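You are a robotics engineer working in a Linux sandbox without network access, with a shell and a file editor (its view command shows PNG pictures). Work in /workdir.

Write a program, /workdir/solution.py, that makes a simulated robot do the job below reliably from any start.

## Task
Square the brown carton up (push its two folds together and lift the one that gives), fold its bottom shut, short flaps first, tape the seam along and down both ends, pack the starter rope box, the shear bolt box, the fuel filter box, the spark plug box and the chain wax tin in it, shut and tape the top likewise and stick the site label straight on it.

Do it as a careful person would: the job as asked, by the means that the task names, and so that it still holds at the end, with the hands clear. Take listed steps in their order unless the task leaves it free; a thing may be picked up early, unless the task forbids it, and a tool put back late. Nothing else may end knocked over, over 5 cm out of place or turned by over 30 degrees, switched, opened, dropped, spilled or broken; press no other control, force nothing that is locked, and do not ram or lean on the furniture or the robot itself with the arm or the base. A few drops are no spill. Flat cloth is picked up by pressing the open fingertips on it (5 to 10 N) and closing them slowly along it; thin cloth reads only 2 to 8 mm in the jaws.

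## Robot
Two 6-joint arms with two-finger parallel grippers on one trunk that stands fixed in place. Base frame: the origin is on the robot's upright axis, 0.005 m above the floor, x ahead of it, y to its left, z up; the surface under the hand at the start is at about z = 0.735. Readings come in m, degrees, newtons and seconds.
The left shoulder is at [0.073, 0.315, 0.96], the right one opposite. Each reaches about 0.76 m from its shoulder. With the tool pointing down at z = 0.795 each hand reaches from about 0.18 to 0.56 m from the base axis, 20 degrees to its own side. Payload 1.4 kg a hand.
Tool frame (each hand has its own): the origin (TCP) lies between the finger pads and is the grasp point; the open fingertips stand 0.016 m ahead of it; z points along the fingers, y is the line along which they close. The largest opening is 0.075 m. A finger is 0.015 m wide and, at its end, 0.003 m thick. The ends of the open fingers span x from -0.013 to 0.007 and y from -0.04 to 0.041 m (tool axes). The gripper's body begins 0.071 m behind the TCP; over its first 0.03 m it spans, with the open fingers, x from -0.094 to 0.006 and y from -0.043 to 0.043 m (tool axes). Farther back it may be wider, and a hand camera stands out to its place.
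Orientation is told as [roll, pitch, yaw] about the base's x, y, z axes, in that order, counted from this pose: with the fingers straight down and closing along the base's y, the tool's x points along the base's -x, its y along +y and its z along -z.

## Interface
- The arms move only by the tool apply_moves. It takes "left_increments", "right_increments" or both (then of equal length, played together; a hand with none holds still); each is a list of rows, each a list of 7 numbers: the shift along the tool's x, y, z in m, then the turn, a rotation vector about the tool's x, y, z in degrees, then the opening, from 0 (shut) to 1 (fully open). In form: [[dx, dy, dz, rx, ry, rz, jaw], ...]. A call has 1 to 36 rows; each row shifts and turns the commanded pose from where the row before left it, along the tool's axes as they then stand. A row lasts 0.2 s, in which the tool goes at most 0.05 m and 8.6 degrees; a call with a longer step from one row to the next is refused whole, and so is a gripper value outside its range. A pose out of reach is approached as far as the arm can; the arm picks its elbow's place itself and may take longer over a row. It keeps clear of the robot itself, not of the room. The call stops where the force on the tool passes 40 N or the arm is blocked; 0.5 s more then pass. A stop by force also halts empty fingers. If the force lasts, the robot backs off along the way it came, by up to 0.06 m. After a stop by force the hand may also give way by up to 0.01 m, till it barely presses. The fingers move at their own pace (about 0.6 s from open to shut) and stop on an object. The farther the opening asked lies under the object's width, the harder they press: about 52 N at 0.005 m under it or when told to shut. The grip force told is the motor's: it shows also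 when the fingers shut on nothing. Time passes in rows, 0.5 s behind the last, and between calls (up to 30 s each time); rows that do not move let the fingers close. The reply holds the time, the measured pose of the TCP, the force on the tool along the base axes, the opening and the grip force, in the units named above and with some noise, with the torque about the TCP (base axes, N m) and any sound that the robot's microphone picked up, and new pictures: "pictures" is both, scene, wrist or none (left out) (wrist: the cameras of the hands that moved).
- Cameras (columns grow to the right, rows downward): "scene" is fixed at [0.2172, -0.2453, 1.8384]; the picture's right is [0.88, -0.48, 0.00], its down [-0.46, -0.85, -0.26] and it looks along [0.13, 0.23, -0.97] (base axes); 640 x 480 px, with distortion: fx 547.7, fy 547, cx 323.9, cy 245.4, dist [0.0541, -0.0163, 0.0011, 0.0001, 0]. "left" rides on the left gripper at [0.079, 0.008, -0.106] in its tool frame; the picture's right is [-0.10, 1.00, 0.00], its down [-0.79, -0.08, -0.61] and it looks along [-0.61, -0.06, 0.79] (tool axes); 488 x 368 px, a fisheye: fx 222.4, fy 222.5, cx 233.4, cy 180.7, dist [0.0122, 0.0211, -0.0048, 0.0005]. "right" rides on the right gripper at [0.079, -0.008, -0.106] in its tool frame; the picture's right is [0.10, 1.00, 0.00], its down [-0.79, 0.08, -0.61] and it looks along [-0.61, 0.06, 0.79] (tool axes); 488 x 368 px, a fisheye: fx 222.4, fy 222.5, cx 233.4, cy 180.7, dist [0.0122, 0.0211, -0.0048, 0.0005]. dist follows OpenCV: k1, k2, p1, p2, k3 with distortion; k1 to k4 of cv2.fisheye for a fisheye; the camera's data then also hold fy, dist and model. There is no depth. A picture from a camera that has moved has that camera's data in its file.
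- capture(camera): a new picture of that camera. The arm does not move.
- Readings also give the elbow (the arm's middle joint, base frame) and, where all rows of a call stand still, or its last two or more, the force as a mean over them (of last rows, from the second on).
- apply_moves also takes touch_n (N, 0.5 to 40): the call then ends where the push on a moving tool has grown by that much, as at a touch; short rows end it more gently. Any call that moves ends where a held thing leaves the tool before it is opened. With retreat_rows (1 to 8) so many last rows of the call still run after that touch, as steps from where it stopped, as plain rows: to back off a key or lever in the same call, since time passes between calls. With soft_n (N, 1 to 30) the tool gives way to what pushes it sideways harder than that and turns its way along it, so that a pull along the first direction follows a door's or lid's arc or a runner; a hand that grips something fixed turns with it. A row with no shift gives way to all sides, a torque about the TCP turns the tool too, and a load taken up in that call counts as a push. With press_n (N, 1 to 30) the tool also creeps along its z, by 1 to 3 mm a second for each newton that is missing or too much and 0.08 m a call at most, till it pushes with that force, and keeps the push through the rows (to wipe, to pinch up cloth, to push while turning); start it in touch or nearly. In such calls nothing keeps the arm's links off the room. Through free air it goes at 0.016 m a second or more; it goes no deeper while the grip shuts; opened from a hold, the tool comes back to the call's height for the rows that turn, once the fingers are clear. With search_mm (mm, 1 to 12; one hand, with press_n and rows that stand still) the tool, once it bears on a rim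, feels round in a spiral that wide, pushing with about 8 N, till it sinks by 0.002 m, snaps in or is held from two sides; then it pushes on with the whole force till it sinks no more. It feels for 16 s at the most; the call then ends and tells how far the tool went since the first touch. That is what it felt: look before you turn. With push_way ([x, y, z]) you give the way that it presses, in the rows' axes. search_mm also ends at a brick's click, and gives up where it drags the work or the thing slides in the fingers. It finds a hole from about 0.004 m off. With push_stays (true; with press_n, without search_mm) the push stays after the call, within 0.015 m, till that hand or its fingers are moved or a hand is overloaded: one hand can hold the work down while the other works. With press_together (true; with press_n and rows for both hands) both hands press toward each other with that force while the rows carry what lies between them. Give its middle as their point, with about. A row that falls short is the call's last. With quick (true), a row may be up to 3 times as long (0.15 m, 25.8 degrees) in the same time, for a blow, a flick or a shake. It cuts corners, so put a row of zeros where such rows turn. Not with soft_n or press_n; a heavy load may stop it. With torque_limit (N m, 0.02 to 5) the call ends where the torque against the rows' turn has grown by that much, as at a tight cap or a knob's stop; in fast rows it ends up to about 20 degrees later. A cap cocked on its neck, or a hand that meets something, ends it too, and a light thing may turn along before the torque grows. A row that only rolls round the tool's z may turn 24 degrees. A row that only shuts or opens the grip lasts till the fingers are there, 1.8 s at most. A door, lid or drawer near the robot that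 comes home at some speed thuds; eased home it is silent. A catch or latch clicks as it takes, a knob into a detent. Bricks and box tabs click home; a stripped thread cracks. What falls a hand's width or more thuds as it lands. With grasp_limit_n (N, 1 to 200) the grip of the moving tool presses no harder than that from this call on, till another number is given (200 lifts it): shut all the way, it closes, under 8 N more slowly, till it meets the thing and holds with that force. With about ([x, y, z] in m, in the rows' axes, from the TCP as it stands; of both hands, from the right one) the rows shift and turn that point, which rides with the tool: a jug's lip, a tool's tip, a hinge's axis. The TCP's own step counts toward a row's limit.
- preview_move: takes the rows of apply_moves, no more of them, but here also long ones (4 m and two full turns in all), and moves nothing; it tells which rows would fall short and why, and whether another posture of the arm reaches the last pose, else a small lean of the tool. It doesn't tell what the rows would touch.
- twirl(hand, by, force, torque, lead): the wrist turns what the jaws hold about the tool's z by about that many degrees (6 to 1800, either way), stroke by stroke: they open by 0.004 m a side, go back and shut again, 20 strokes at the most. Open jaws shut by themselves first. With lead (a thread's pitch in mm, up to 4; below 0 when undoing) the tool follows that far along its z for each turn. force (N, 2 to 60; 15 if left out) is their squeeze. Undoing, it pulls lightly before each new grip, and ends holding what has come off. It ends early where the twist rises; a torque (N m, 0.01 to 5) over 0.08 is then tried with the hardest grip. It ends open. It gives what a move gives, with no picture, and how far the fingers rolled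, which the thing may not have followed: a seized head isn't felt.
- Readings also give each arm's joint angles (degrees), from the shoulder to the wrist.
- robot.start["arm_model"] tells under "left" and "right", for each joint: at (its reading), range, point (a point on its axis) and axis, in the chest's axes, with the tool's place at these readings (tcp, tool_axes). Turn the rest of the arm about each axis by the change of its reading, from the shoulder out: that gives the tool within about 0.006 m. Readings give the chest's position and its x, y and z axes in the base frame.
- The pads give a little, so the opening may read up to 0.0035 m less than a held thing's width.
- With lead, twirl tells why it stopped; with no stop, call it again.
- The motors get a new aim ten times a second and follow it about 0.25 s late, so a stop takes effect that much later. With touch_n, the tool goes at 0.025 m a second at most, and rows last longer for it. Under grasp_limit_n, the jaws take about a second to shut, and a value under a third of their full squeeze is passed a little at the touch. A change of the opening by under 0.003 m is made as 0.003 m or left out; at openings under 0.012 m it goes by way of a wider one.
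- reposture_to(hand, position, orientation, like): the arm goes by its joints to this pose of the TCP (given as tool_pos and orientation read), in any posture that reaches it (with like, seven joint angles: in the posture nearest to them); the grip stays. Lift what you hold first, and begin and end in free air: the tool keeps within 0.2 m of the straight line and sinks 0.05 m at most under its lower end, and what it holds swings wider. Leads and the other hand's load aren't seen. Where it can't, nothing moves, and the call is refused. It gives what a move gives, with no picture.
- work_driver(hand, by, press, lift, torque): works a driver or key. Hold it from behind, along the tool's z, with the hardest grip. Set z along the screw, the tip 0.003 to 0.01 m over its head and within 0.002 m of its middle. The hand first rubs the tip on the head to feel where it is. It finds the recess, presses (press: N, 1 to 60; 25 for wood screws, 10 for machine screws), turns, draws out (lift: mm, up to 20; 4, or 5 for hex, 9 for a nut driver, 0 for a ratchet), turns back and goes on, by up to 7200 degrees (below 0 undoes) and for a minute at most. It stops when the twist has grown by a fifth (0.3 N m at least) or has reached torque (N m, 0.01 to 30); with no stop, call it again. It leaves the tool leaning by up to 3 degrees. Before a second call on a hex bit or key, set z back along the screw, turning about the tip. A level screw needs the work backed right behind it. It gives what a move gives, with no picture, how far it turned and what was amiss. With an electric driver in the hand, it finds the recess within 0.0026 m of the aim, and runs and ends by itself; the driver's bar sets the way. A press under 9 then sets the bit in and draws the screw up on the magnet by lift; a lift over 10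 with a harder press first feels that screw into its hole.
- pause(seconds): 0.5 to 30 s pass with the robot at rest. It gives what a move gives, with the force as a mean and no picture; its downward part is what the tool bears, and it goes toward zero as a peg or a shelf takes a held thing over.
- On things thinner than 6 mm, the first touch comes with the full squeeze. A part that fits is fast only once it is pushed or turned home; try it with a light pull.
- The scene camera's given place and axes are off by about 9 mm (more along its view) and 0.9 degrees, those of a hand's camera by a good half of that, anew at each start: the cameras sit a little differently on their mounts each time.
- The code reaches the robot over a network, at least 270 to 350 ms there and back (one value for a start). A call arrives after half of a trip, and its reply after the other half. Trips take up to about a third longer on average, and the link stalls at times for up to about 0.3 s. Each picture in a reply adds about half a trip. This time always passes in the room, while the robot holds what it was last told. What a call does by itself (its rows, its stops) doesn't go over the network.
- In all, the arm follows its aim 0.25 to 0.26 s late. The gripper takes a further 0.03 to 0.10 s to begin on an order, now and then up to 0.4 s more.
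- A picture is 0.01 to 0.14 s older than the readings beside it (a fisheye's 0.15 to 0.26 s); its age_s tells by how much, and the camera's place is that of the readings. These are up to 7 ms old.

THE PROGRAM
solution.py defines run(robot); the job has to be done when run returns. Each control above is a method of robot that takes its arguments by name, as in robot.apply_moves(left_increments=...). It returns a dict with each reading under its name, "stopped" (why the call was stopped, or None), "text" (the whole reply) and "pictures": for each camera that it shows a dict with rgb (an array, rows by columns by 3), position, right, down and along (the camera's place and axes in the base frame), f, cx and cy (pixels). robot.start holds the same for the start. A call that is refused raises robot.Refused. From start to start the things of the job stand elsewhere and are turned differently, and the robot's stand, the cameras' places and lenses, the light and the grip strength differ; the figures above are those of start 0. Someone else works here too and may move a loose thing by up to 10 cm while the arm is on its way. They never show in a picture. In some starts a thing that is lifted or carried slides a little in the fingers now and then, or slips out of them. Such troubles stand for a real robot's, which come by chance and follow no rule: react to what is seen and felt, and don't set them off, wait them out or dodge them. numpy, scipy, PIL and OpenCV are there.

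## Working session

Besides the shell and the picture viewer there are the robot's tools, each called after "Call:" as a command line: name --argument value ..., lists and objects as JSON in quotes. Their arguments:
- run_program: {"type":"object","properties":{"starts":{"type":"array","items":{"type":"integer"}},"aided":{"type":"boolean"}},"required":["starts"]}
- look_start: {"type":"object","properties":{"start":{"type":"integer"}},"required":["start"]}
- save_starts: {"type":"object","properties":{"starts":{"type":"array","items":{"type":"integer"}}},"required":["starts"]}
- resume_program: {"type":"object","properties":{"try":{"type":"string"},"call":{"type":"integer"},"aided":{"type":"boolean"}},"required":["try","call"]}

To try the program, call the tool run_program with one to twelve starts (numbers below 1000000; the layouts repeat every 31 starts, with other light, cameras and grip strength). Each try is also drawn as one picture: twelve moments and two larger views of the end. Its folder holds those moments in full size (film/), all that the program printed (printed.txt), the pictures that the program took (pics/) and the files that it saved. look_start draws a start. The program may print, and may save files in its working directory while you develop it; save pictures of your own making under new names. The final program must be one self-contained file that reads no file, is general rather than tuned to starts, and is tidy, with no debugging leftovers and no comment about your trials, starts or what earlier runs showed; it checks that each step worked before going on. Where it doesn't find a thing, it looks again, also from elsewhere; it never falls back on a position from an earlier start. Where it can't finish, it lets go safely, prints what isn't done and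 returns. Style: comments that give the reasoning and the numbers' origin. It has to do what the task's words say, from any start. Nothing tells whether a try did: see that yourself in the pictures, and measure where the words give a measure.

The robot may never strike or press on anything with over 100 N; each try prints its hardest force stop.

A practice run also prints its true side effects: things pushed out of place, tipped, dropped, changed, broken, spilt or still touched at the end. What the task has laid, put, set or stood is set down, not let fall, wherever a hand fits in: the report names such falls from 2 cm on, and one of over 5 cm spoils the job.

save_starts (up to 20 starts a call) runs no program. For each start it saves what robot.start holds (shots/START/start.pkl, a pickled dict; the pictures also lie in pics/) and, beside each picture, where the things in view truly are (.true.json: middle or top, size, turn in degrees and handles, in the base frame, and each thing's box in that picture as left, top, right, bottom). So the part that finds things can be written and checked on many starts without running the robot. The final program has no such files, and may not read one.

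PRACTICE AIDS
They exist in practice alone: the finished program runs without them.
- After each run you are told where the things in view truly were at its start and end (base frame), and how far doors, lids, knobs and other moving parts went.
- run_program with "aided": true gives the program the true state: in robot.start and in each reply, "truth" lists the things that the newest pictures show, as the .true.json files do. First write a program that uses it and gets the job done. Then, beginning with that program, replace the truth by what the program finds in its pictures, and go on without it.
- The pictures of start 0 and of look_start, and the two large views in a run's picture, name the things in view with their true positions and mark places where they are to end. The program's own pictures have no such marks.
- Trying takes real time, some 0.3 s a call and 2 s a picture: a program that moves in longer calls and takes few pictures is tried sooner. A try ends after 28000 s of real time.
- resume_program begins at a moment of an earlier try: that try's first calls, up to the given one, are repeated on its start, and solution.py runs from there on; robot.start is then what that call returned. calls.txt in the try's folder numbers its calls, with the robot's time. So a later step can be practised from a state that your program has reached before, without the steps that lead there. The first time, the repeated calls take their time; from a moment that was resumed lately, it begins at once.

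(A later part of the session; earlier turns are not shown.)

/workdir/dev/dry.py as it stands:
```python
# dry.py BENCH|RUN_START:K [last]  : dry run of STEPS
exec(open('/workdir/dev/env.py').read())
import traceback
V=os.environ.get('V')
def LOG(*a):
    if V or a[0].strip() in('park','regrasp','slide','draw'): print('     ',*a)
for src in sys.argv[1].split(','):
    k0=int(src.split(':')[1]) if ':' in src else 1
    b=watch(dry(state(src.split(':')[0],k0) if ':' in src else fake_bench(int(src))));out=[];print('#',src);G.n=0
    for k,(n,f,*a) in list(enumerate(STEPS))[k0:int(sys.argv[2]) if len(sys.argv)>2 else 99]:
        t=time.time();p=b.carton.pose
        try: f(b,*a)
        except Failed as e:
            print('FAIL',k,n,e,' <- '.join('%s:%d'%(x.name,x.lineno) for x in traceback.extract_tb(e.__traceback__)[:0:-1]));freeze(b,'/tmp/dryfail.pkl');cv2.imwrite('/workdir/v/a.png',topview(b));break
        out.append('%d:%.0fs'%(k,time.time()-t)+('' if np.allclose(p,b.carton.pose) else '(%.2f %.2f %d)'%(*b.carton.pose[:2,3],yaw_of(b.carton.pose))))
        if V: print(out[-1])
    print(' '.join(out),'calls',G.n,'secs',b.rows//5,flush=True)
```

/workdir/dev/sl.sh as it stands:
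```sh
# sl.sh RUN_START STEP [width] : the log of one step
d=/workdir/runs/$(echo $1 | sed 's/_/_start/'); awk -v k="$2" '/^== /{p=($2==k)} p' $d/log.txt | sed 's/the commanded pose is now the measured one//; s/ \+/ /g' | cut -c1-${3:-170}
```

```bash
cd /workdir && for r in 176_240 176_242; do sh dev/sl.sh $r 5 | grep "gauge\|shut\|start\|far_wall\|onto\|first\|FAILED" | cut -c1-62; done; cat /tmp/dall.txt
```

```text
 gauge #120 tape gun [0.475 1.5 0.405] 0.8752 190.9 False
 shut (15, 48, 11) |l e[ 0 -1 3] 1d F[ 2 -1 24] g34 bbf=90 fbf
 start 1 False |r e[2 3 1] 1d F[ 7 2 -5] g21 =95 brown=[0.456,
 far_wall 1 False |r e[-3 0 -4] 1d F[ 3 2 -2] g21 =96 brown=[0
 onto_top 1 False |r e[-1 4 -2] 1d F[4 1 2] g21 =96 brown=[0.4
 first_part 1 False |r e[2 3 4] 1d F[-5 0 -6] g21 =97 brown=[0
 gauge #115 tape gun [ 0.705 -1.528 0.717] 0.9841 284.7 False
 shut (15, 48, 11) |l e[-1 -7 3] 1d F[ 1 0 24] g35 bbf=90 fbf=
 start 1 False |r e[ 3 1 -2] 1d F[ 8 1 -3] g21 6 brown=[0.407,
 far_wall 1 False |r e[-2 1 -4] 1d F[ 5 0 -2] g21 6 brown=[0.4
 onto_top 1 False |r e[-3 2 -2] 1d F[2 1 4] g21 6 brown=[0.407
 first_part 1 False |r e[1 3 0] 1d F[-5 0 -7] g21 6 brown=[0.4
```

```bash
cd /workdir && sed -n 112,215p runs/169_start240/calls.txt | awk '{printf "%s:%.1f ", $1, $2-p; p=$2; if ($4!="apply_moves") printf "[%s] ", $4}'; for r in 141_88:15 151_172:5 154_197:5 157_203:15 141_71:5 141_83:5 144_110:5 145_132:5 147_148:5 151_162:5 157_202:15; do echo; echo -n "$r"; sh dev/sl.sh ${r%:*} ${r#*:} | grep "shut \|start\|far_wall\|onto\|first\|FAILED" | sed 's/ g[0-9][0-9].*//;s/False//;s/|[lr]//;s/FAILED.*/\n   /' | tr -d '\n' | tr -s ' ' | cut -c1-330; done
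```

```text
112:386.4 113:5.6 114:3.9 115:2.6 116:2.8 117:5.2 118:7.2 119:4.5 120:1.8 121:3.2 122:2.2 123:1.5 124:3.0 125:3.6 126:3.9 127:1.6 128:2.4 129:1.0 130:1.2 131:1.1 132:5.4 133:1.0 134:1.5 135:4.3 136:5.6 137:3.6 138:2.4 139:2.3 140:2.8 141:1.8 142:2.7 143:1.0 144:2.4 145:1.1 146:1.4 147:4.3 148:5.8 149:3.7 150:2.4 151:2.2 152:2.8 153:2.1 154:3.6 155:1.1 156:7.0 157:2.3 158:2.6 159:1.1 160:4.0 161:1.1 162:6.2 163:1.1 164:4.7 165:1.0 166:2.6 167:1.6 168:1.1 169:2.0 170:4.5 171:1.0 172:1.4 173:4.3 174:5.6 175:3.7 176:2.4 177:2.2 178:3.0 179:1.0 180:2.6 181:1.0 182:2.5 183:1.0 184:1.4 185:4.4 186:5.8 187:3.4 188:2.5 189:2.2 190:5.2 191:7.3 192:4.5 193:1.8 194:3.2 195:2.2 196:3.1 197:3.7 198:3.8 199:1.7 200:2.2 201:1.0 202:4.2 203:1.0 204:6.3 205:1.0 206:7.1 207:2.3 208:2.4 209:1.0 210:5.7 211:1.0 212:8.5 213:1.4 214:5.0 215:1.0 
141_88:15 shut (12, 43, 8) e[-5 -3 -1] 1d F[ 1 -1 20] start 0 e[9 1 1] 2d F[ 9 -1 -3] far_wall 0 e[-4 1 -4] 1d F[ 7 -1 -2] onto_top 0 e[-4 2 -3] 1d F[2 0 1] first_part 0 e[ 4 0 12] 2d F[-4 1 -7] shut (12, 43, 8) e[-7 -3 0] 1d F[ 2 0 21] start 1 e[9 0 3] 2d F[ 6 1 -4] far_wall 1 e[-1 -2 -5] 1d F[ 0 0 -5] onto_top 1 e[-5 0 -6] 1d F[ 2 -1 2

151_172:5 shut (15, 48, 11) e[-3 -5 3] 1d F[ 1 0 21] start 0 e[ 0 -1 -2] 1d F[ 1 2 -5] far_wall 0 e[ 2 0 -4] 0d F[ 5 2 -3] onto_top 0 e[-2 0 -2] 1d F[2 0 4] first_part 0 e[6 2 4] 2d F[-6 1 -8] shut (15, 48, 11) e[-3 -4 2] 1d F[-1 -1 22] start 1 e[5 1 1] 1d F[ 8 1 -2] far_wall 1 e[-1 0 -4] 1d F[-1 1 -5] onto_top 1 e[-2 2 -1] 1d F[ 2 -1 3]

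154_197:5 shut (18, 48, 14) e[-2 -4 -2] 1d F[ 2 0 20] start 0 e[-5 -3 -4] 1d F[ 3 2 -5] far_wall 0 e[ 1 -3 -4] 1d F[ 5 1 -2] onto_top 0 e[ 1 -1 -2] 0d F[1 0 4] first_part 0 e[3 0 0] 1d F[-6 0 -7] shut (15, 48, 11) e[-2 -3 -1] 1d F[ 1 -1 23] start 1 e[ 0 -3 -1] 0d F[ 4 1 -4] far_wall 1 e[-3 -3 -3] 1d F[ 5 1 -2] onto_top 1 e[-4 -2 -2] 0d F

157_203:15 shut (18, 43, 14) e[-4 2 -2] 1d F[ 1 -1 21] start 0 e[2 4 4] 1d F[ 8 1 -2] far_wall 0 e[-5 1 -4] 1d F[ 4 0 -2] onto_top 0 e[-6 -1 -4] 2d F[1 1 2] first_part 0 e[-1 1 1] 0d F[-1 -1 -5] shut (12, 43, 8) e[-2 -1 -2] 1d F[ 0 2 20] start 1 e[4 3 0] 1d F[ 4 1 -4] far_wall 1 e[-3 1 -3] 1d F[ 8 2 -2] onto_top 1 e[-7 1 -3] 1d F[-2 0 2] 

141_71:5 shut (12, 43, 8) e[-7 -3 2] 1d F[ 1 -2 21] start 1 e[8 1 1] 2d F[ 8 0 -3] far_wall 1 e[-2 -1 -2] 1d F[ 5 -2 -2] onto_top 1 e[-5 1 -4] 2d F[ 1 -1 3] first_part 0 e[3 0 1] 1d F[ 0 0 -4] shut (12, 43, 8) e[-16 8 -3] 3d F[-1 0 25] start 1 e[5 1 1] 1d F[ 7 -1 -3] far_wall 1 e[-3 2 -3] 1d F[-1 1 -5] onto_top 1 e[-5 3 -4] 1d F[ 2 -1 4

141_83:5 shut (15, 48, 11) e[-6 -6 -1] 2d F[ 0 0 22] start 1 e[8 4 1] 2d F[ 8 2 -3] far_wall 1 e[-2 0 -4] 1d F[ 7 1 -2] onto_top 1 e[-3 2 -5] 1d F[1 1 1] first_part 0 e[ 6 3 -1] 1d F[ 2 0 -3] shut (15, 48, 11) e[-14 2 -4] 3d F[-2 0 24] start 1 e[3 4 0] 1d F[ 7 2 -3] far_wall 1 e[-1 1 -5] 1d F[ 5 0 -3] onto_top 1 e[-4 1 -6] 1d F[-2 1 0] 

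144_110:5 shut (12, 43, 8) e[-2 -4 1] 1d F[ 1 -2 23] start 1 e[1 1 0] 1d F[12 3 -1] far_wall 1 e[-2 0 -2] 1d F[ 5 2 -2] onto_top 1 e[-2 0 1] 1d F[0 1 1] first_part 1 e[2 0 1] 0d F[-2 1 -5] shut (15, 48, 11) e[-12 3 -2] 3d F[-2 1 23] start 1 e[ 2 1 -1] 0d F[ 8 2 -2] far_wall 1 e[-1 -2 -2] 1d F[ 6 1 -2] onto_top 1 e[-4 -2 -3] 1d F[ 2 -1 4]

145_132:5 shut (12, 43, 8) e[-10 -7 1] 2d F[ 0 0 22] start 1 e[8 0 1] 2d F[ 6 0 -4] far_wall 1 e[-5 1 -3] 1d F[ 6 -1 0] onto_top 1 e[-8 1 -3] 1d F[1 1 3] first_part 1 e[1 1 5] 1d F[-2 1 -7] shut (12, 43, 8) e[-18 3 -5] 3d F[-3 1 23] start 1 e[1 1 0] 1d F[ 5 -1 -5] far_wall 1 e[-6 1 -2] 1d F[ 5 -1 -2] onto_top 1 e[-5 1 -3] 1d F[ 3 -1 5] f

147_148:5 shut (15, 48, 11) e[-3 -4 3] 1d F[ 1 -1 22] start 1 e[5 1 1] 4d F[ 0 0 -5] far_wall 1 e[-3 1 -6] 1d F[ 6 2 -1] onto_top 1 e[ 0 3 -4] 1d F[4 0 4] first_part 0 e[3 3 3] 1d F[-6 0 -6] shut (15, 48, 11) e[-13 4 -2] 3d F[ 0 0 23] start 1 e[ 4 0 -2] 5d F[ 8 1 -1] far_wall 1 e[-1 1 -2] 1d F[ 6 1 -1] onto_top 1 e[-3 1 -4] 1d F[2 0 5] f

151_162:5 shut (15, 48, 11) e[-7 -9 3] 2d F[ 0 -1 21] start 1 e[9 2 2] 2d F[ 7 1 -2] far_wall 1 e[-3 1 -3] 1d F[ 5 0 -2] onto_top 1 e[-5 0 -3] 1d F[2 0 3] first_part 0 e[2 2 0] 1d F[-6 1 -6] shut (15, 48, 11) e[-15 -1 -2] 3d F[-2 0 24] start 1 e[3 0 0] 1d F[ 7 1 -2] far_wall 1 e[-2 0 -4] 1d F[ 4 0 -3] onto_top 1 e[-5 0 -3] 1d F[ 4 -1 4] 

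157_202:15 shut (15, 48, 11) e[-4 -4 -2] 1d F[ 1 -1 21] start 1 e[ 7 4 -1] 1d F[ 8 0 -3] far_wall 1 e[-2 0 -8] 1d F[ 9 0 -2] onto_top 1 e[ 1 3 -6] 0d F[4 0 2] first_part 1 e[ 6 3 15] 3d F[-4 0 -5] shut (15, 48, 11) e[-18 11 -9] 5d F[-4 3 26] start 1 e[4 5 0] 1d F[ 5 1 -3] far_wall 1 e[ 1 1 -6] 0d F[-1 1 -5] onto_top 1 e[-2 1 -6] 1d F[1 1 
```

```bash
cd /workdir; cat /tmp/dall.txt | tail -40; ps aux | grep dry.py | head; cat src/l_taping.py
```

```text
agent     6577  0.0  0.0   3660  2420 ?        S    04:46   0:00 xargs -P 2 -I{} sh -c python3 /workdir/dev/dry.py {} > /tmp/dry/{}.txt 2>&1
agent     6886  0.0  0.1   5260  4192 ?        S    04:59   0:00 sh -c python3 /workdir/dev/dry.py 18 > /tmp/dry/18.txt 2>&1
agent     7069  0.0  0.1   5260  4176 ?        S    05:00   0:00 sh -c python3 /workdir/dev/dry.py 19 > /tmp/dry/19.txt 2>&1
agent     7082  0.0  0.0   4320  2616 ?        S    05:00   0:00 grep dry.py


# ---------------------------------------------------------------- taping

TAB = 0.046  # the leaflet shows the tape about this far down each end
RIPS = 11  # for the whole strip: a rip is heard for about every 3 cm, and a snap where it parts
Stroke = namedtuple("Stroke",
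                    "start far_wall onto_top first_part along to_edge round_edge near_wall tab_end cut away")
# The gun's slant from the upright has to keep its side plate off the far edge, which a skew helps,
# and its blade and roll off the near one. With cost: the slants at both walls, and the skew.
GUN_TILTS = [((far - 12) / 1500 + (48 - near) / 2000, (far, near, skew))
             for far, skew in ((12, 8), (15, 11), (18, 14)) for near in (48, 43)]


def stroke_for(top, seat, far, near, skew):
    """The roller's way up the far wall, along the seam and down the near wall, where the gun is
    tilted until the blade bites. Pushing round a corner, it would slip back; so it goes free there.
    The tape takes some 5 N to unwind, which holds the roller back by up to 2 cm."""
    def at(x, z, slant, yaw=0.0, push=(0, 0)):
        attitude = turn(Z, yaw) @ turn(X, 90) @ turn(Z, slant - 90) @ inv(seat)
        return touching(top, [x, 0, z], attitude, apply(seat, ROLLER), [push[0], 0, push[1]], None)

    wall, level = LONG / 2 + CARD + ROLLER_RADIUS, CARD + ROLLER_RADIUS - 0.002
    over = 22 + (far - 12) * 1.5
    steep = min(over - 2, 24)  # keeps the handle 2 cm from the left hand
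    tab_end = [at(-wall - 0.002, -TAB, near, 7, (5, 0))] * 2
    return Stroke(
        [off(at(wall + 0.016, 0.045, over + 5, -skew), -0.1 * top[:3, 1]), at(wall + 0.016, 0, far + 6, -skew),
         at(wall + 0.014, -TAB, far + 3, -skew), at(wall - 0.002, -TAB, far, -skew),
         *[at(wall - 0.002, -TAB, far, -skew, (-6.5, 0))] * 2],
        [at(wall - 0.002, -0.025, far + 1, -skew, (-6.5, 0)), at(wall - 0.002, -0.005, far + 5, -skew, (-6, 0)),
         at(wall, 0.006, far + 8, -skew / 2), at(wall, level + 0.012, over + 6)],
        [at(0.087, level + 0.012, over + 2), at(0.086, level, over + 2),
         *[at(0.086, level, over + 2, 0, (0, -5))] * 2],
        [at(0.055, level, steep, 0, (0, -10)), at(0.068, level, steep)],
        [at(0.055, level, steep, 0, (0, -10)), at(-0.095, level, near, 0, (0, -10))],
        [at(-0.104, level, near, 0, (0, -8)), at(-0.104, level, near)],
        [at(-wall - 0.01, level + 0.004, near, 3), at(-wall - 0.012, -0.018, near, 7),
         *[at(-wall - 0.002, -0.014, near + 4, 7, (2, 0))] * 2],  # a wall met early stands the gun up
        [at(-wall - 0.002, -0.012, near, 7, (4.5, 0)), *tab_end],
        tab_end,
        [at(-wall, -TAB, 34, 3, (5, 0)), at(-wall - 0.005, -TAB - 0.003, 22, 0, (4, 0))],
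        [at(-wall - 0.005, -TAB, 22), at(-wall - 0.03, -TAB, 22), at(-wall - 0.025, 0.04, 32)])


def pressing(frame, place, yaw, pitch, force, gap=0.0):
    """The fingertips' front corners bear down on a place; they aim 3 mm under it, to be sure to touch."""
    return touching(frame, place - 0.003 * Z, hand(0 * Z, yaw, pitch), [0.006, 0, TIP], -force * Z, gap)


def shutting_paths(top):
    """The open fingers land on both long flaps, on the near half of the seam, and close as they press
    them down. The creases take some 10 N; 20 N give the table the grip to stand the gun's push."""
    for yaw, pitch in [*itertools.product((-40, -30, -50), (40, 48)), (-30, 32)]:
        def at(angle, force, height=0.0):
            y, z = apply(turn(X, angle), [0, CARD, 0.06])[1:]
            gap = min((SHORT + 2 * y - 0.003) / cos(yaw), OPENING)
            return pressing(top, [-0.062, 0, z + height], yaw, pitch, force, gap)
        yield (abs(yaw + 40) + abs(pitch - 40)) / 5000, [
            at(48, 0, 0.05), at(48, 0), *(at(angle, (angle - 48) / 4) for angle in range(55, 91, 7)), at(90, 20)]


def steadying_paths(top):
    """A fingertip bears on the taped part of the left flap."""
    for yaw, pitch in itertools.product((-75, -60, -90, -45), (38, 48, 28)):
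        def at(height, force=0):
            return pressing(top, [0.025, 0.045, CARD + height], yaw, pitch, force)
        yield (abs(yaw + 75) + abs(pitch - 38)) / 5000, [
            off(at(0.05), 0.05 * top[:3, 1]), at(0.02), at(0), at(0, 20)]


def stroke_paths(top, seat):
    return [(cost, sum(stroke_for(top, seat, *tilt), [])) for cost, tilt in GUN_TILTS]


def taping_needs(bench, height):
    top, load = shift(z=height), bench.gun.as_load(Gun.grasp(), np.eye(4))
    return [Need(bench.right, stroke_paths(top, load.seat), load),
            Need(bench.left, list(shutting_paths(top))), Need(bench.left, list(steadying_paths(top)))]


def colours_across(view, top, line, offsets):
    """The logarithms of the colours at some distances to the left of a line, where they all show."""
    pixels = view.project(apply(top, [line + y * Y for y in offsets]))
    return np.log(sample(cv2.blur(view.rgb, (3, 3)), pixels) + 1.0)[:, sample(unhidden(view), pixels).all(0)]


def seam_is_covered(bench):
    """The tape is a much deeper brown than the card beside it, or paler where it shines."""
    views = bench.views_of(bench.carton.top[:3, 3], [bench.left], 0.3, 15)
    bench.find(bench.carton, views)
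    seam = np.linspace([-0.1, 0, CARD], [0.1, 0, CARD], 11)
    blue = colours_across(views[0], bench.carton.top, seam, (-0.048, -0.012, 0.012, 0.048))[..., 2]
    deeper = blue[[0, 3]].mean(0) - blue[1:3].min(0)
    LOG('  seam', (100 * deeper).astype(int))
    return (np.abs(deeper) > 0.08).sum() >= len(deeper) / 2


def tab_is_down(bench, end, by_ear):
    """Look at an end wall from the left. If the hand cannot, the sounds have to be trusted."""
    arm, carton = bench.left, bench.carton.at(ahead(bench.carton.pose))
    tab = np.array([[end * (LONG / 2 + CARD), 0, CARD - down] for down in (0.012, 0.03)])
    middle, across = apply(carton.top, tab.mean(0)), yaw_of(carton.pose) - 90
    blocks = bench.obstacles() + bench.other_arm(arm)
    aims = [((1 - sin(slant) * sin(pitch) + distance + abs(aside) / 400) / 100,
             Aim(hand(middle, across - end * slant, pitch) @ turn(Z, roll) @ shift(z=-distance)
                 @ turn(Y, aside) @ turn(X, -22) @ inv(arm.mount)))
            for slant, pitch, distance, roll, aside in itertools.product(
                (22, 32, 45), (45, 57, 70), (0.19, 0.25, 0.32), range(0, 360, 20), range(-40, 41, 20))]
    aim = rate(aims, lambda aim: room(arm, [aim], blocks) - 0.012).option
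    if aim is None:
        LOG('  no view of end', end)
        return by_ear
    bench.travel({arm: aim})
    views = bench.look([arm])
    carton.refit(views)
    browner = colours_across(views[0], carton.top, tab, (-0.012, 0.012, 0.048)) @ [1, 0, -1]
    LOG('  tab #%d' % G.n, (100 * (browner[:2].max(0) - browner[2])).astype(int))
    return (browner[:2].max(0) - browner[2] > 0.15).all()  # the tape has about 0.5 more


def tape_seam(bench):
    """The left hand holds the flaps shut and the carton still while the right one runs the gun."""
    left, right = bench.arms
    carton, again = bench.carton, bench.carton.taped
    needs = taping_needs(bench, carton.top[2, 3])
    if room_at(ahead(carton.pose), needs, bench.fixtures()) <= 0:
        bring(bench, LENGTHWISE, needs)
    make_way(bench, [], ahead(carton.pose), needs, bench.goods)
    blocks = bench.obstacles(carton, bench.gun)
    take_for(bench, bench.gun, lambda load: best_room(right, stroke_paths(ahead(carton.top), load.seat), blocks, load))

    def gun_tilt():
        def room_for(tilt):
            return room(right, sum(stroke_for(ahead(carton.top), right.load.seat, *tilt), []), blocks)
        return choose(GUN_TILTS, room_for, "run the tape gun")

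    shut = bench.reach_for(carton, lambda: {
        left: choose_path(left, shutting_paths(ahead(carton.top)), blocks, "hold the flaps shut"),
        right: stroke_for(ahead(carton.top), right.load.seat, *gun_tilt()).start})[left]
    gauge(bench, right)
    top, tilt = ahead(carton.top), gun_tilt()
    steady = choose_path(left, steadying_paths(top), blocks, "hold the carton")

    def roll(part, feel=0 * Z, dodges=(), leeway=0.015):
        """Do a part of the stroke. Where it ends against the carton, that tells its place. If it ends
        too high or low, the roller has met an edge, and the part is done again a little aside."""
        nonlocal top
        heard = bench.move({right: getattr(stroke_for(top, right.load.seat, *tilt), part)}, speed=0.045)["heard"]
        LOG('  ', part, heard.count("rip"), "snap" in heard, STATE(bench, [right]), TRUE()[-28:])
        if dodges and not -0.015 < right.miss[2] < leeway:
            top = top @ shift(dodges[0])
            return heard + roll(part, feel, dodges[1:], leeway)
        if norm(right.miss) > 0.04:
            raise Failed("the tape gun is held up")
        top = top @ shift(*feel * (right.miss @ top[:3, :3]))
        return heard

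    bench.move({left: shut}, speed=0.05, grasp_limit_n=200)
    LOG('   shut', tilt, STATE(bench, [left]), TRUE())
    top = shift(*left.miss[:2] * (not again)) @ top  # by the flaps it drags the carton along
    first = roll("start", X, [0.012]) + roll("far_wall")
    middle = roll("onto_top", Z, [-0.012]) + roll("first_part")
    if "rip" not in middle:
        raise Failed("the tape has not caught on the carton")
    carton.become(carton.shut())
    # The roller holds the flaps while the left hand gets out of its way and comes down behind it.
    way_out = [(0, 0, 0), (-0.005, 0, 0.013), (-0.015, 0.1, 0.02)]
    bench.move({left: [*(off(shut[-1], top[:3, :3] @ way) for way in way_out), steady[0]]})
    middle += roll("along")
    bench.move({left: steady}, speed=0.06)
    middle += roll("to_edge") + roll("round_edge", X, [-0.012] * 2, 0.003)
    last = roll("near_wall", X)
    if (first + middle + last).count("rip") < RIPS:  # the tab is still short
        top = top @ shift(z=-0.012)
        last += roll("tab_end")
    last += roll("cut") + roll("away")
    bench.move({left: steady[::-1]})
    aside = Aim(right.links(right.joints - [20, 10, 0, 0, 0, 0])[-1])  # or the gun would hide the near wall
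    if room(right, [aside], bench.obstacles()) > 0:
        bench.move({right: [aside]})
    if not seam_is_covered(bench):
        raise Failed("a part of the seam is bare")
    if "snap" in middle or "snap" not in last:
        raise Failed("the tape has not run from end to end in one piece")
    # Rips are a rough measure: too few of them are worth a second strip, and then the sight decides.
    by_ear = first.count("rip") >= 2 and (first + middle + last).count("rip") >= RIPS - 1
    if not (by_ear or again):
        raise Failed("the strip of tape sounded short")
    if not all(tab_is_down(bench, end, by_ear) for end in (1, -1)):
        raise Failed("the tape does not go down both ends")


def lay_gun_down(bench, anywhere):
    """Back to where it lay, give or take a little; for the time being, another place will do."""
    gun, carton = bench.gun, bench.carton
    places = [(np.hypot(x, y) / 5, gun.home @ shift(x, y)) for x, y in itertools.product((0, -0.015, 0.015), repeat=2)]
    load = gun.as_load(gun.grasp(), np.eye(4))
    homeward = swept_by(gun.arm, lowering(gun.home, load), load)
    if anywhere:
        places += [(cost + AMPLE, pose) for cost, pose in parking_places(bench, gun)]
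    elif distance_to(homeward, balls_on(carton.blocks())) < -0.004:
        bring(bench, LENGTHWISE, [], label_needs(bench, carton.top[2, 3]), homeward)
    put(bench, gun, places)
    astray = change_of(gun.home, gun.pose)
    if not anywhere and (norm(astray[:3]) > 0.033 or norm(astray[3:]) > 18):  # well inside 5 cm and 30 degrees
        raise Failed("the tape gun is not back in its place")
```

```bash
cd /workdir; ls | head -30; ls -d runs/169* 2>/dev/null | head -3; ls -d */169_start240* ; d=$(ls -d */169_start240*); sed -n 95,170p $d/calls.txt | cut -c1-200; cat $d/printed.txt
```

```text
dev
pics
runs
shots
solution.py
src
start0
v
runs/169_start234
runs/169_start235
runs/169_start236
runs/169_start240
95 336.1 s apply_moves
96 340.4 s apply_moves
97 341.4 s apply_moves
98 349.9 s apply_moves
99 353.0 s apply_moves
100 357.2 s apply_moves
101 361.1 s apply_moves
102 362.2 s apply_moves
103 367.1 s apply_moves
104 368.1 s apply_moves
105 370.7 s apply_moves
106 372.0 s apply_moves
107 373.0 s apply_moves
108 375.0 s apply_moves
109 379.6 s apply_moves
110 380.6 s apply_moves
111 382.1 s apply_moves
112 386.4 s apply_moves
113 392.0 s apply_moves
114 395.9 s apply_moves
115 398.5 s apply_moves
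116 401.3 s apply_moves
117 406.5 s apply_moves
118 413.7 s apply_moves
119 418.2 s apply_moves
120 420.0 s apply_moves
121 423.2 s apply_moves
122 425.4 s apply_moves
123 426.9 s apply_moves
124 429.9 s apply_moves
125 433.5 s apply_moves
126 437.4 s apply_moves
127 439.0 s apply_moves
128 441.4 s apply_moves
129 442.4 s apply_moves
130 443.6 s apply_moves
131 444.7 s apply_moves
132 450.1 s apply_moves
133 451.1 s apply_moves
134 452.6 s apply_moves
135 456.9 s apply_moves
136 462.5 s apply_moves
137 466.1 s apply_moves
138 468.5 s apply_moves
139 470.8 s apply_moves
140 473.6 s apply_moves
141 475.4 s apply_moves
142 478.1 s apply_moves
143 479.1 s apply_moves
144 481.5 s apply_moves
145 482.6 s apply_moves
146 484.0 s apply_moves
147 488.3 s apply_moves
148 494.1 s apply_moves
149 497.8 s apply_moves
150 500.2 s apply_moves
151 502.4 s apply_moves
152 505.2 s apply_moves
153 507.3 s apply_moves
154 510.9 s apply_moves
155 512.0 s apply_moves
156 519.0 s apply_moves
157 521.3 s apply_moves
158 523.9 s apply_moves
159 525.0 s apply_moves
160 529.0 s apply_moves
161 530.1 s apply_moves
162 536.3 s apply_moves
163 537.4 s apply_moves
164 542.1 s apply_moves
165 543.1 s apply_moves
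166 545.7 s apply_moves
167 547.3 s apply_moves
168 548.4 s apply_moves
169 550.4 s apply_moves
170 554.9 s apply_moves
Once more, since the strip of tape sounded short.
Once more, since the tape has not caught on the carton.
Once more, since the tape has not caught on the carton.
Once more, since the tape has not caught on the carton.
Once more, since the grasp missed the spark plug box.
Once more, since the spark plug box is not where the hands expect it.
```

```bash
cd /workdir; cat dev/mk.py; cat src/z_run.py
```

```text
# mk.py [from=RUN_startS:STEP] [stop=K] [dbg=N] [x=extra.py]  -> solution.py (dev build)
import sys,glob,pickle
A=dict(a.split('=') for a in sys.argv[1:]);C={k:int(v) for k,v in A.items() if k in('stop','dbg','split')}
if 'cams' in A: C['cams']=A['cams']
if 'from' in A:
    r,k=A['from'].split(':');r,s=r.split('_');d=glob.glob('/workdir/runs/%03d_start%s'%(int(r),s))[0];C['src']=d+('/fail.pkl' if k=='f' else '/state%02d.pkl'%int(k));C['first']=int(A.get('first',k))
    print('resume',d.split('/')[-1],pickle.load(open(C['src'],'rb'))[1]['n'])
s=''.join(open(f).read() for f in sorted(glob.glob('/workdir/src/*.py')))+'\nCFG=%r\n'%C+open('/workdir/dev/freeze.py').read()+open('/workdir/dev/hook.py').read()+(open(A['x']).read() if 'x' in A else '')
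compile(s,'solution.py','exec');open('/workdir/solution.py','w').write(s)


# ---------------------------------------------------------------- the job

def stand_up(bench):
    if not bench.carton.stands:
        if bench.carton.corner < SQUARE_ENOUGH - 7:  # when it is carried it loses a few degrees
            square_up(bench)
        tip_over(bench, CROSSWISE, later=flap_needs(bench, FLAP + HEIGHT, True))


def fold_long_flaps(bench, last):
    """At a spot that suits the taping too, and if it can what comes after that."""
    height = bench.carton.top[2, 3]
    bring(bench, LENGTHWISE, taping_needs(bench, height) + flap_needs(bench, height, False),
          label_needs(bench, height) if last else tipping_needs(bench, bench.carton.at(np.eye(4)).shut()),
          bench.gun.blocks_at_home() * last, 1.3 * MOVE_COST)
    fold_flaps(bench)


def turn_over(bench):
    carton = bench.carton
    if carton.taped and carton.stands:
        bring(bench, LENGTHWISE, tipping_needs(bench, carton.at(np.eye(4))))
        tip_over(bench, LENGTHWISE)
    if not carton.stands:
        tip_over(bench, LENGTHWISE)


def stand_clear(bench):
    for thing in filter(None, [arm.load.thing for arm in bench.arms]):
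        put(bench, thing, [(-AMPLE, thing.home), *parking_places(bench, thing)])
    bench.travel({arm: Aim(arm.links(SURVEY[2])[-1], 0.03) for arm in bench.arms})


STEPS = [("look round", Bench.survey),
         ("square the carton up", square_up),
         ("stand it on end", stand_up),
         ("fold the bottom's short flaps", fold_short_flaps),
         ("fold the bottom's long flaps", fold_long_flaps, False),
         ("tape the bottom", tape_seam),
         ("lay the tape gun down", lay_gun_down, True),
         ("turn the carton over", turn_over),
         *((f"pack the {name}", lambda bench, k: pack(bench, bench.goods[k]), k) for k, name in enumerate(GOODS)),
         ("fold the top's short flaps", fold_short_flaps),
         ("fold the top's long flaps", fold_long_flaps, True),
         ("tape the top", tape_seam),
         ("put the tape gun back", lay_gun_down, False),
         ("lay the label on", lay_label),
         ("press it down", press_label),
         ("take the hands away", stand_clear)]


def run(robot):
    bench = Bench(robot)
    for k, (_, step, *arguments) in enumerate(STEPS):
        try:
            persist(step, bench, *arguments)
        except Exception as trouble:  # whatever it is, the hands must not be left holding things
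            print(f"Giving up, since {trouble}. Not done:", "; ".join(name for name, *_ in STEPS[k:]))
            with contextlib.suppress(Failed):
                stand_clear(bench)
            return
```

```bash
cd /workdir; cat dev/hook.py; cat src/h_carrying.py
```

```text
# ======== dev hook
np.set_printoptions(precision=3,suppress=True,linewidth=220)
class G: n=0;t=0;b=None;f=None;truth={};seen={};views=[]
def LOG(*a):
    if G.f is None: G.f=open('log.txt','w')
    print(*['%.4g'%x if isinstance(x,float) else x for x in a],file=G.f,flush=True)
def TRUE():
    S=G.seen
    return ' '.join('%s=%d'%(''.join(w[0] for w in n.split()),t['now']) for n,t in sorted(S.items()) if 'now' in t and abs(t['now'])>2 and n not in('back wall','right wall'))+''.join(' %s=%s %d'%(n[:5],S[n]['centre'][:2],S[n]['yaw']) for n in ('brown carton',) if n in S)
def STATE(b,arms=None):
    return ' '.join('|%s e%s %.0fd F%s g%d'%(a.name[0],((apply(a.pose,a.aim.at)-apply(a.aim.pose,a.aim.at))*1e3).round().astype(int),norm(change_of(a.pose,a.aim.pose)[3:]),a.felt.round().astype(int),a.gap*1e3) for a in arms or b.arms)
def DBG(tag,level=1):
    b=G.b
    if level<=CFG.get('dbg',1):
        r=_call(b,'apply_moves',**{a.name+'_increments':[[0]*6+[float(a.aim.gap/OPENING)]] for a in b.arms},pictures=CFG.get('cams','both'))
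        for a in b.arms:
            if a.name in r['pictures']: View(r['pictures'][a.name],a,b.arms)
    LOG('  >',tag,'#%d t=%.0f'%(G.n,G.t),STATE(b),TRUE())
_call0=Rig.call
def _call(s,control,**k):
    G.n+=1
    r=_call0(s,control,**k);G.t=r['t']
    for a in s.arms: a.felt=np.array(r[a.name+'_force'])
    G.seen={t['name'].replace('brown carton ',''):t for t in r.get('truth',[])};G.truth.update(G.seen)
    odd={a:v for a,v in r.items() if not a.startswith(('left_','right_','chest','left joints','right joints','stopped ')) and a not in('t','text','truth','pictures','stops so far') and v}
    if 'scene' in (r.get('pictures') or {}): os.makedirs('views',exist_ok=True);pickle.dump(dict(r['pictures']['scene']),open('views/%03d_scene.pkl'%G.n,'wb'))
    if odd and list(odd)!=['heard'] or 'thud' in str(odd): LOG('  !! #%d'%G.n,odd,STATE(s))
    return r
Rig.call=_call
_move=Rig.move
def _mv(s,paths,speed=.12,rest=0,**k):
    n=CFG.get('split',0);L=max(map(len,paths.values()))
    if not n or speed>.2 or L<=n: return _move(s,paths,speed,rest,**k)
    h=''
    for i in range(0,L,n):
        r=_move(s,{a:p[i:i+n] or p[-1:] for a,p in paths.items()},speed,rest*(i+n>=L),**k);h+=r['heard'];DBG('%d/%d'%(min(i+n,L),L))
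    return dict(r,heard=h)
Rig.move=_mv
_vinit=View.__init__
def _vi(s,*a):
    _vinit(s,*a);s.n=G.n;os.makedirs('views',exist_ok=True)
    pickle.dump(dict(s.__dict__,arm=s.arm.name,loads={a.name:tuple(x)[1:] for a,x in s.loads.items()},states={a.name:x for a,x in s.states.items()}),open('views/%03d_%s.pkl'%(G.n,s.arm.name),'wb'))
View.__init__=_vi
_acc=Thing.accept
def _ac(s,f):
    old=s.pose;r=_acc(s,f)
    if G.n>18 or not r: LOG('  fit #%d'%G.n,s.name,'' if r else 'NO',f.values[:2],np.round(f.values[2:]).astype(int),'m%.2f %d'%(f.match,f.shown),'' if old is None else 'd%s'%np.round(np.r_[(f.values[:2]-old[:2,3])*1e3,wrap(f.values[2]-yaw_of(old))]).astype(int),TRUE() if s.name=='carton' else '')
    return r
Thing.accept=_ac
_finit=Failed.__init__
def _fi(s,*a):
    _finit(s,*a);LOG('  FAILED #%d'%G.n,*a);G.lost=getattr(G,'lost',0)+('nowhere' in a[0])
    if G.lost>1: raise KeyError('lost')
Failed.__init__=_fi
def run(robot):
    import traceback
    first=0;src=CFG.get('src')
    if src:
        class R0: start=pickle.load(open('/workdir/shots/0/start.pkl','rb'))
        b=Bench(R0);b.robot=robot;m=thaw(b,src);G.n=m['n'];first=CFG['first'];G.truth=m.get('truth',{})
    else: b=Bench(robot)
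    G.b=b
    try:
        for k,(name,step,*ar) in enumerate(STEPS):
            if k<first: continue
            freeze(b,'state%02d.pkl'%k,n=G.n,truth=G.truth)
            if k>=CFG.get('stop',99): break
            LOG('== %d %s #%d t=%.0f cpu=%.0f'%(k,name,G.n,G.t,time.process_time()));persist(step,b,*ar)
        else: freeze(b,'state%02d.pkl'%(k+1),n=G.n,truth=G.truth)
        if 'extra' in globals(): extra(b);freeze(b,'state99.pkl',n=G.n,truth=G.truth)
        LOG('== END #%d t=%.0f'%(G.n,G.t))
    except Exception as e:
        LOG(traceback.format_exc() if not isinstance(e,Failed) and getattr(G,"lost",0)<2 else ' <- '.join('%s:%d'%(x.name,x.lineno) for x in traceback.extract_tb(e.__traceback__)[::-1]));freeze(b,'fail.pkl',n=G.n,truth=G.truth);print('FAIL',e)
        CFG['dbg']=9;DBG('fail')
def peek(b,arm,P,ways):
    for yaw,pitch,d in ways:
        aim=Aim(hand(P,yaw,pitch)@turn(Y,-20)@shift(z=-d)@turn(Y,20)@shift(*FINGERTIP-arm.mount[:3,3]),0)
        if room(arm,[aim],b.obstacles()+b.other_arm(arm))>.005: b.travel({arm:aim});b.look([arm]);LOG('peek',G.n,yaw,pitch,d);return
    LOG('no peek')
def INSIDE(b):
    if 'brown carton' not in G.truth: return ''
    c=G.truth['brown carton'];F=placed(*c['centre'][:2],0,c['yaw'])@shift(y=-.077);F=F@turn(Z,180*(F[0,1]<0));z=.96-b.left.shoulder[2,3]
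    return ' '.join('%s%s y%d t%s;'%(g.name.split()[1],(apply(inv(F),np.array(t['centre'])-z*Z)*1e3).round().astype(int),wrap(t['yaw']-c['yaw'],180),t.get('tilt','')) for g in b.goods for t in [G.seen.get(g.name)] if t and norm(np.array(t['centre'][:2])-F[:2,3])<.13)


# ---------------------------------------------------------------- taking and putting down

def persist(step, bench, *arguments):
    """Do a step that starts from what it sees; try again if it fails."""
    for tries_left in range(5, -1, -1):
        try:
            return step(bench, *arguments)
        except Failed as trouble:
            recover(bench)
            if not tries_left:
                raise
            print(f"Once more, since {trouble}.")
        if tries_left == 3 and bench.carton.pose is not None:  # perhaps it is not where it is thought to be
            with contextlib.suppress(Failed):
                bench.recognise(bench.carton)


def recover(bench):
    """Get both hands into free air, and look for what has slipped out of them."""
    lost = [release(arm) for arm in bench.arms if arm.load.thing and has_slipped(arm)]
    bench.withdraw()
    for arm in bench.arms:  # in case the trouble came from that
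        arm.astray = arm.astray or norm(arm.miss) > 0.008
    for thing in lost:
        search(bench, thing, bench.look())


def search(bench, thing, views):
    """Find a thing that has fallen on the table or on the feeder. Only in the carton can it be hidden."""
    for floor in (0.0, FEEDER_HEIGHT):
        thing.floor = floor
        with contextlib.suppress(Failed):
            return bench.find(thing, views)
        if thing in bench.goods and bench.carton.holds(thing.pose):
            return print(f"The {thing.name} was last held over the carton, and is not to be seen outside it.")
    raise Failed(f"the {thing.name} has fallen out of sight")


def has_slipped(arm):
    """Whether the jaws have shut far more than the 3.5 mm by which the pads give."""
    return arm.gap < arm.load.thing.width - 0.012


def release(arm):
    """Note that an arm's load now lies below where it was held."""
    thing, pose = arm.load.thing, arm.pose @ arm.load.seat
    thing.floor = 0.0
    thing.take([*pose[:2, 3], yaw_of(pose)])
    arm.load = Load()
    return thing


def best_grasp(bench, thing, room_after=lambda load: AMPLE):
    """The path to a grasp for which room_after(load) says that the thing can be put down."""
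    blocks = bench.obstacles(thing)

    def room_for(path):
        spare = room(thing.arm, path, blocks)
        return min(spare, room_after(thing.as_load(path[-1].pose))) if spare > 0 else spare

    return rate(thing.grasps(), room_for).option


def take(bench, thing, room_after):
    """Grasp and lift a thing, unless it is held already."""
    arm = thing.arm
    if arm.load.thing is thing:
        return
    path = bench.reach_for(thing, lambda: {
        arm: needed(best_grasp(bench, thing, room_after), f"take the {thing.name}")})[arm]
    bench.move({arm: path}, speed=0.06)
    if norm(arm.miss) < 0.012:  # else a finger has landed on top
        bench.shut(arm, thing.grip)
    LOG('  take', thing.name, STATE(bench, [arm]))
    if abs(arm.gap - thing.width) > 0.007:
        bench.move({arm: [path[-1]] * 2 + path[::-1]}, speed=0.06)
        raise Failed(f"the grasp missed the {thing.name}")
    thing.home = thing.pose if thing.home is None else thing.home
    # As far as the hand has missed its aim along the jaws' line, they have centred the thing.
    missed = nudge(change_of(path[-1].pose, arm.pose) * [1, 0, 1, 0, 1, 0])
    arm.load, thing.pose = thing.as_load(path[-1].pose @ missed), None
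    bench.move({arm: [Aim(shift(z=0.05) @ path[-1].pose)]}, speed=0.06)


def check_hold(arm):
    if has_slipped(arm):
        raise Failed(f"the {arm.load.thing.name} has slipped out")


def gauge(bench, arm):
    """See how a load sits in the jaws: it may have slid or swivelled between them. So near by, the
    camera's own error shows too, as a shift across the jaws."""
    def pose(v):
        return arm.pose @ nudge([*v[:3], 0, v[3], 0]) @ arm.load.seat

    thing, (view,) = arm.load.thing, bench.look([arm])
    check_hold(arm)
    del view.loads[arm]
    near, far = (fit([view], lambda v: {thing.colour: apply(pose(v), thing.faces)}, np.zeros(4),
                     [0.006, 0.003, 0.006, 6], reaches) for reaches in (FROM_AFAR[4:], FROM_AFAR))
    found = far if far.match > near.match + 0.1 else near  # far edges may be the background's
    LOG('  gauge #%d' % G.n, thing.name, found.values[[0, 2, 3]] * [1e3, 1e3, 1], found.match, found.shown, found is far)
    if thing is bench.gun and (found.match < 0.35 or found.values[3] > 12):  # too far to work with
        arm.load = thing.drooping(arm.load)
        raise Failed("the tape gun has swivelled in the jaws")
    if found.match > 0.5:
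        arm.load = thing.as_load(arm.pose, pose(found.values * [1, 0, 1, 1]))


def lowering(pose, load):
    """The path that sets a load down at a pose, with the gap to which the jaws will open."""
    return [Aim(pose @ shift(*above) @ inv(load.seat), min(load.thing.width + 0.02, OPENING))
            for above in (0.06 * Z + load.droop, 0.01 * Z, -0.001 * Z)]


def held(path):
    """A path with the jaws left as they are."""
    return [aim._replace(gap=None) for aim in path]


def set_down(bench, arm, path):
    """Follow a path with the jaws shut, open them at its end and go back along it."""
    bench.move({arm: held(path)}, speed=0.06)
    if droops := arm.load.droop.any():  # it takes over 5 N on the roller to swivel the tape gun back
        LOG('  touch', STATE(bench, [arm]))
        bench.move({arm: [Aim(path[-1].pose, None, -8 * Z, apply(arm.load.seat, ROLLER))] * 10 + held(path[-1:])})
    LOG('  down', STATE(bench, [arm]))
    for aside in ((-0.005, 0.007), (0, -0.014), (0.005, 0.007)):
        if arm.miss[2] > 0.014 and not droops:  # it has landed on an edge
            path = [aim._replace(pose=aim.pose @ shift(*aside)) for aim in path]
            bench.move({arm: held(path[-3:])}, speed=0.06)
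            LOG('  down again', STATE(bench, [arm]))
    if arm.miss[2] > 0.03:
        bench.move({arm: held(path[::-1])}, speed=0.08)
        raise Failed(f"the {arm.load.thing.name} does not get down to its place")
    check_hold(arm)
    release(arm)
    bench.move({arm: [path[-1]] * 2 + path[::-1]}, speed=0.08)


def parking_places(bench, thing, keep_out=(), grasp=None):
    """Free places for a thing; they cost least where it is easily taken again, far from the carton."""
    arm, blocks = thing.arm, bench.obstacles(thing) + [hull(bench.carton, bench.carton.pose, 0.015)]
    places = np.array([placed(*arm.shoulder[:2, 3], thing.height, way * arm.side) @ placed(far, 0, 0, yaw)
                       for way in range(-45, 91, 3) for far in np.arange(0.2, 0.63, 0.02) for yaw in (0, -35, 35)])
    around = moved(places, balls_on([block(*box) for box in thing.boxes]))
    places = places[(bench.on_table(around).min(1) > 0.015) & (distance_to(blocks, around) > 0.03)
                    & (distance_to(keep_out, around) > 0.025)]
    q, margin = arm.joints_for(places @ (thing.grasp() if grasp is None else grasp))
    spare = np.minimum(0.001 * margin, distance_to(bench.obstacles(thing), arm_balls(arm.links(q), OPENING)))
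    costs = (0.006 * (spare < 0.005) + 0.001 * np.clip(14 - margin, 0, 14) + np.clip(AMPLE - spare, 0, AMPLE) / 4
             + np.maximum(0.36 - norm((places - bench.carton.pose)[:, :3, 3]), 0) / 50)
    return list(zip(costs, places))


def put(bench, thing, places, regrasp=True):
    """Put a thing at the best of some (cost, pose) places. The carton counts as solid, or a corner
    of the thing could seem to have room behind a wall."""
    arm, blocks = thing.arm, bench.obstacles(thing) + [hull(bench.carton, bench.carton.pose, 0)]

    def best_place(load):
        return rate(places, lambda pose: room(arm, lowering(pose, load), blocks, load))

    (take_for if regrasp else take)(bench, thing, lambda load: best_place(load).room)
    path = lowering(needed(best_place(arm.load).option, f"put the {thing.name} down"), arm.load)
    bench.approach({arm: held(path)})
    set_down(bench, arm, path)
    bench.find(thing, bench.look([arm]))


def best_drawing(thing, blocks):
    return rate(thing.drawing_paths(),
                lambda path: room(thing.arm, path, blocks, thing.as_load(path[1].pose, thing.pose))).option


def access_to(thing, blocks):
    """The blocks that an arm sweeps to grasp a thing, or else to draw it nearer."""
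    path = best_path(thing.arm, thing.grasps(), blocks) or best_drawing(thing, blocks)
    return swept_by(thing.arm, path, thing.as_load(path[1].pose, thing.pose)) if path else []


def get_at(bench, thing):
    """For a thing that cannot be grasped: put aside what is in the way, or draw the thing nearer."""
    arm = thing.arm
    others = [other for other in bench.loose if other.pose is not None and best_grasp(bench, other)]
    make_way(bench, access_to(thing, bench.obstacles(thing, *others)), things=others)
    if best_grasp(bench, thing):
        return
    paths = bench.reach_for(thing, lambda: {
        arm: needed(best_drawing(thing, bench.obstacles(thing)), f"reach the {thing.name}")})
    LOG('  draw', thing.name)
    bench.move(paths, speed=0.05, grasp_limit_n=200)
    thing.pose = paths[arm][-1].pose @ inv(paths[arm][0].pose) @ thing.pose
    bench.find(thing, bench.look([arm]))


def take_for(bench, thing, room_after):
    """Take a thing by a grasp that suits some work. If it lies or is held such that there is none,
    it is first put where it can be taken better."""
    arm = thing.arm
    if arm.load.thing not in (None, thing):
        put(bench, arm.load.thing, parking_places(bench, arm.load.thing))
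    for _ in range(3):
        if not arm.load.thing and not best_grasp(bench, thing):
            get_at(bench, thing)
    suits = room_after(arm.load) > 0 if arm.load.thing else best_grasp(bench, thing, room_after)
    if arm.load.droop.any() or not suits:
        LOG('  regrasp', thing.name)
        grasp = choose([(k / 1000, thing.grasp(pitch)) for k, pitch in enumerate(thing.pitches)],
                       lambda grasp: room_after(thing.as_load(grasp, np.eye(4))), f"handle the {thing.name}")
        put(bench, thing, parking_places(bench, thing, grasp=grasp), regrasp=False)
    take(bench, thing, room_after)
```

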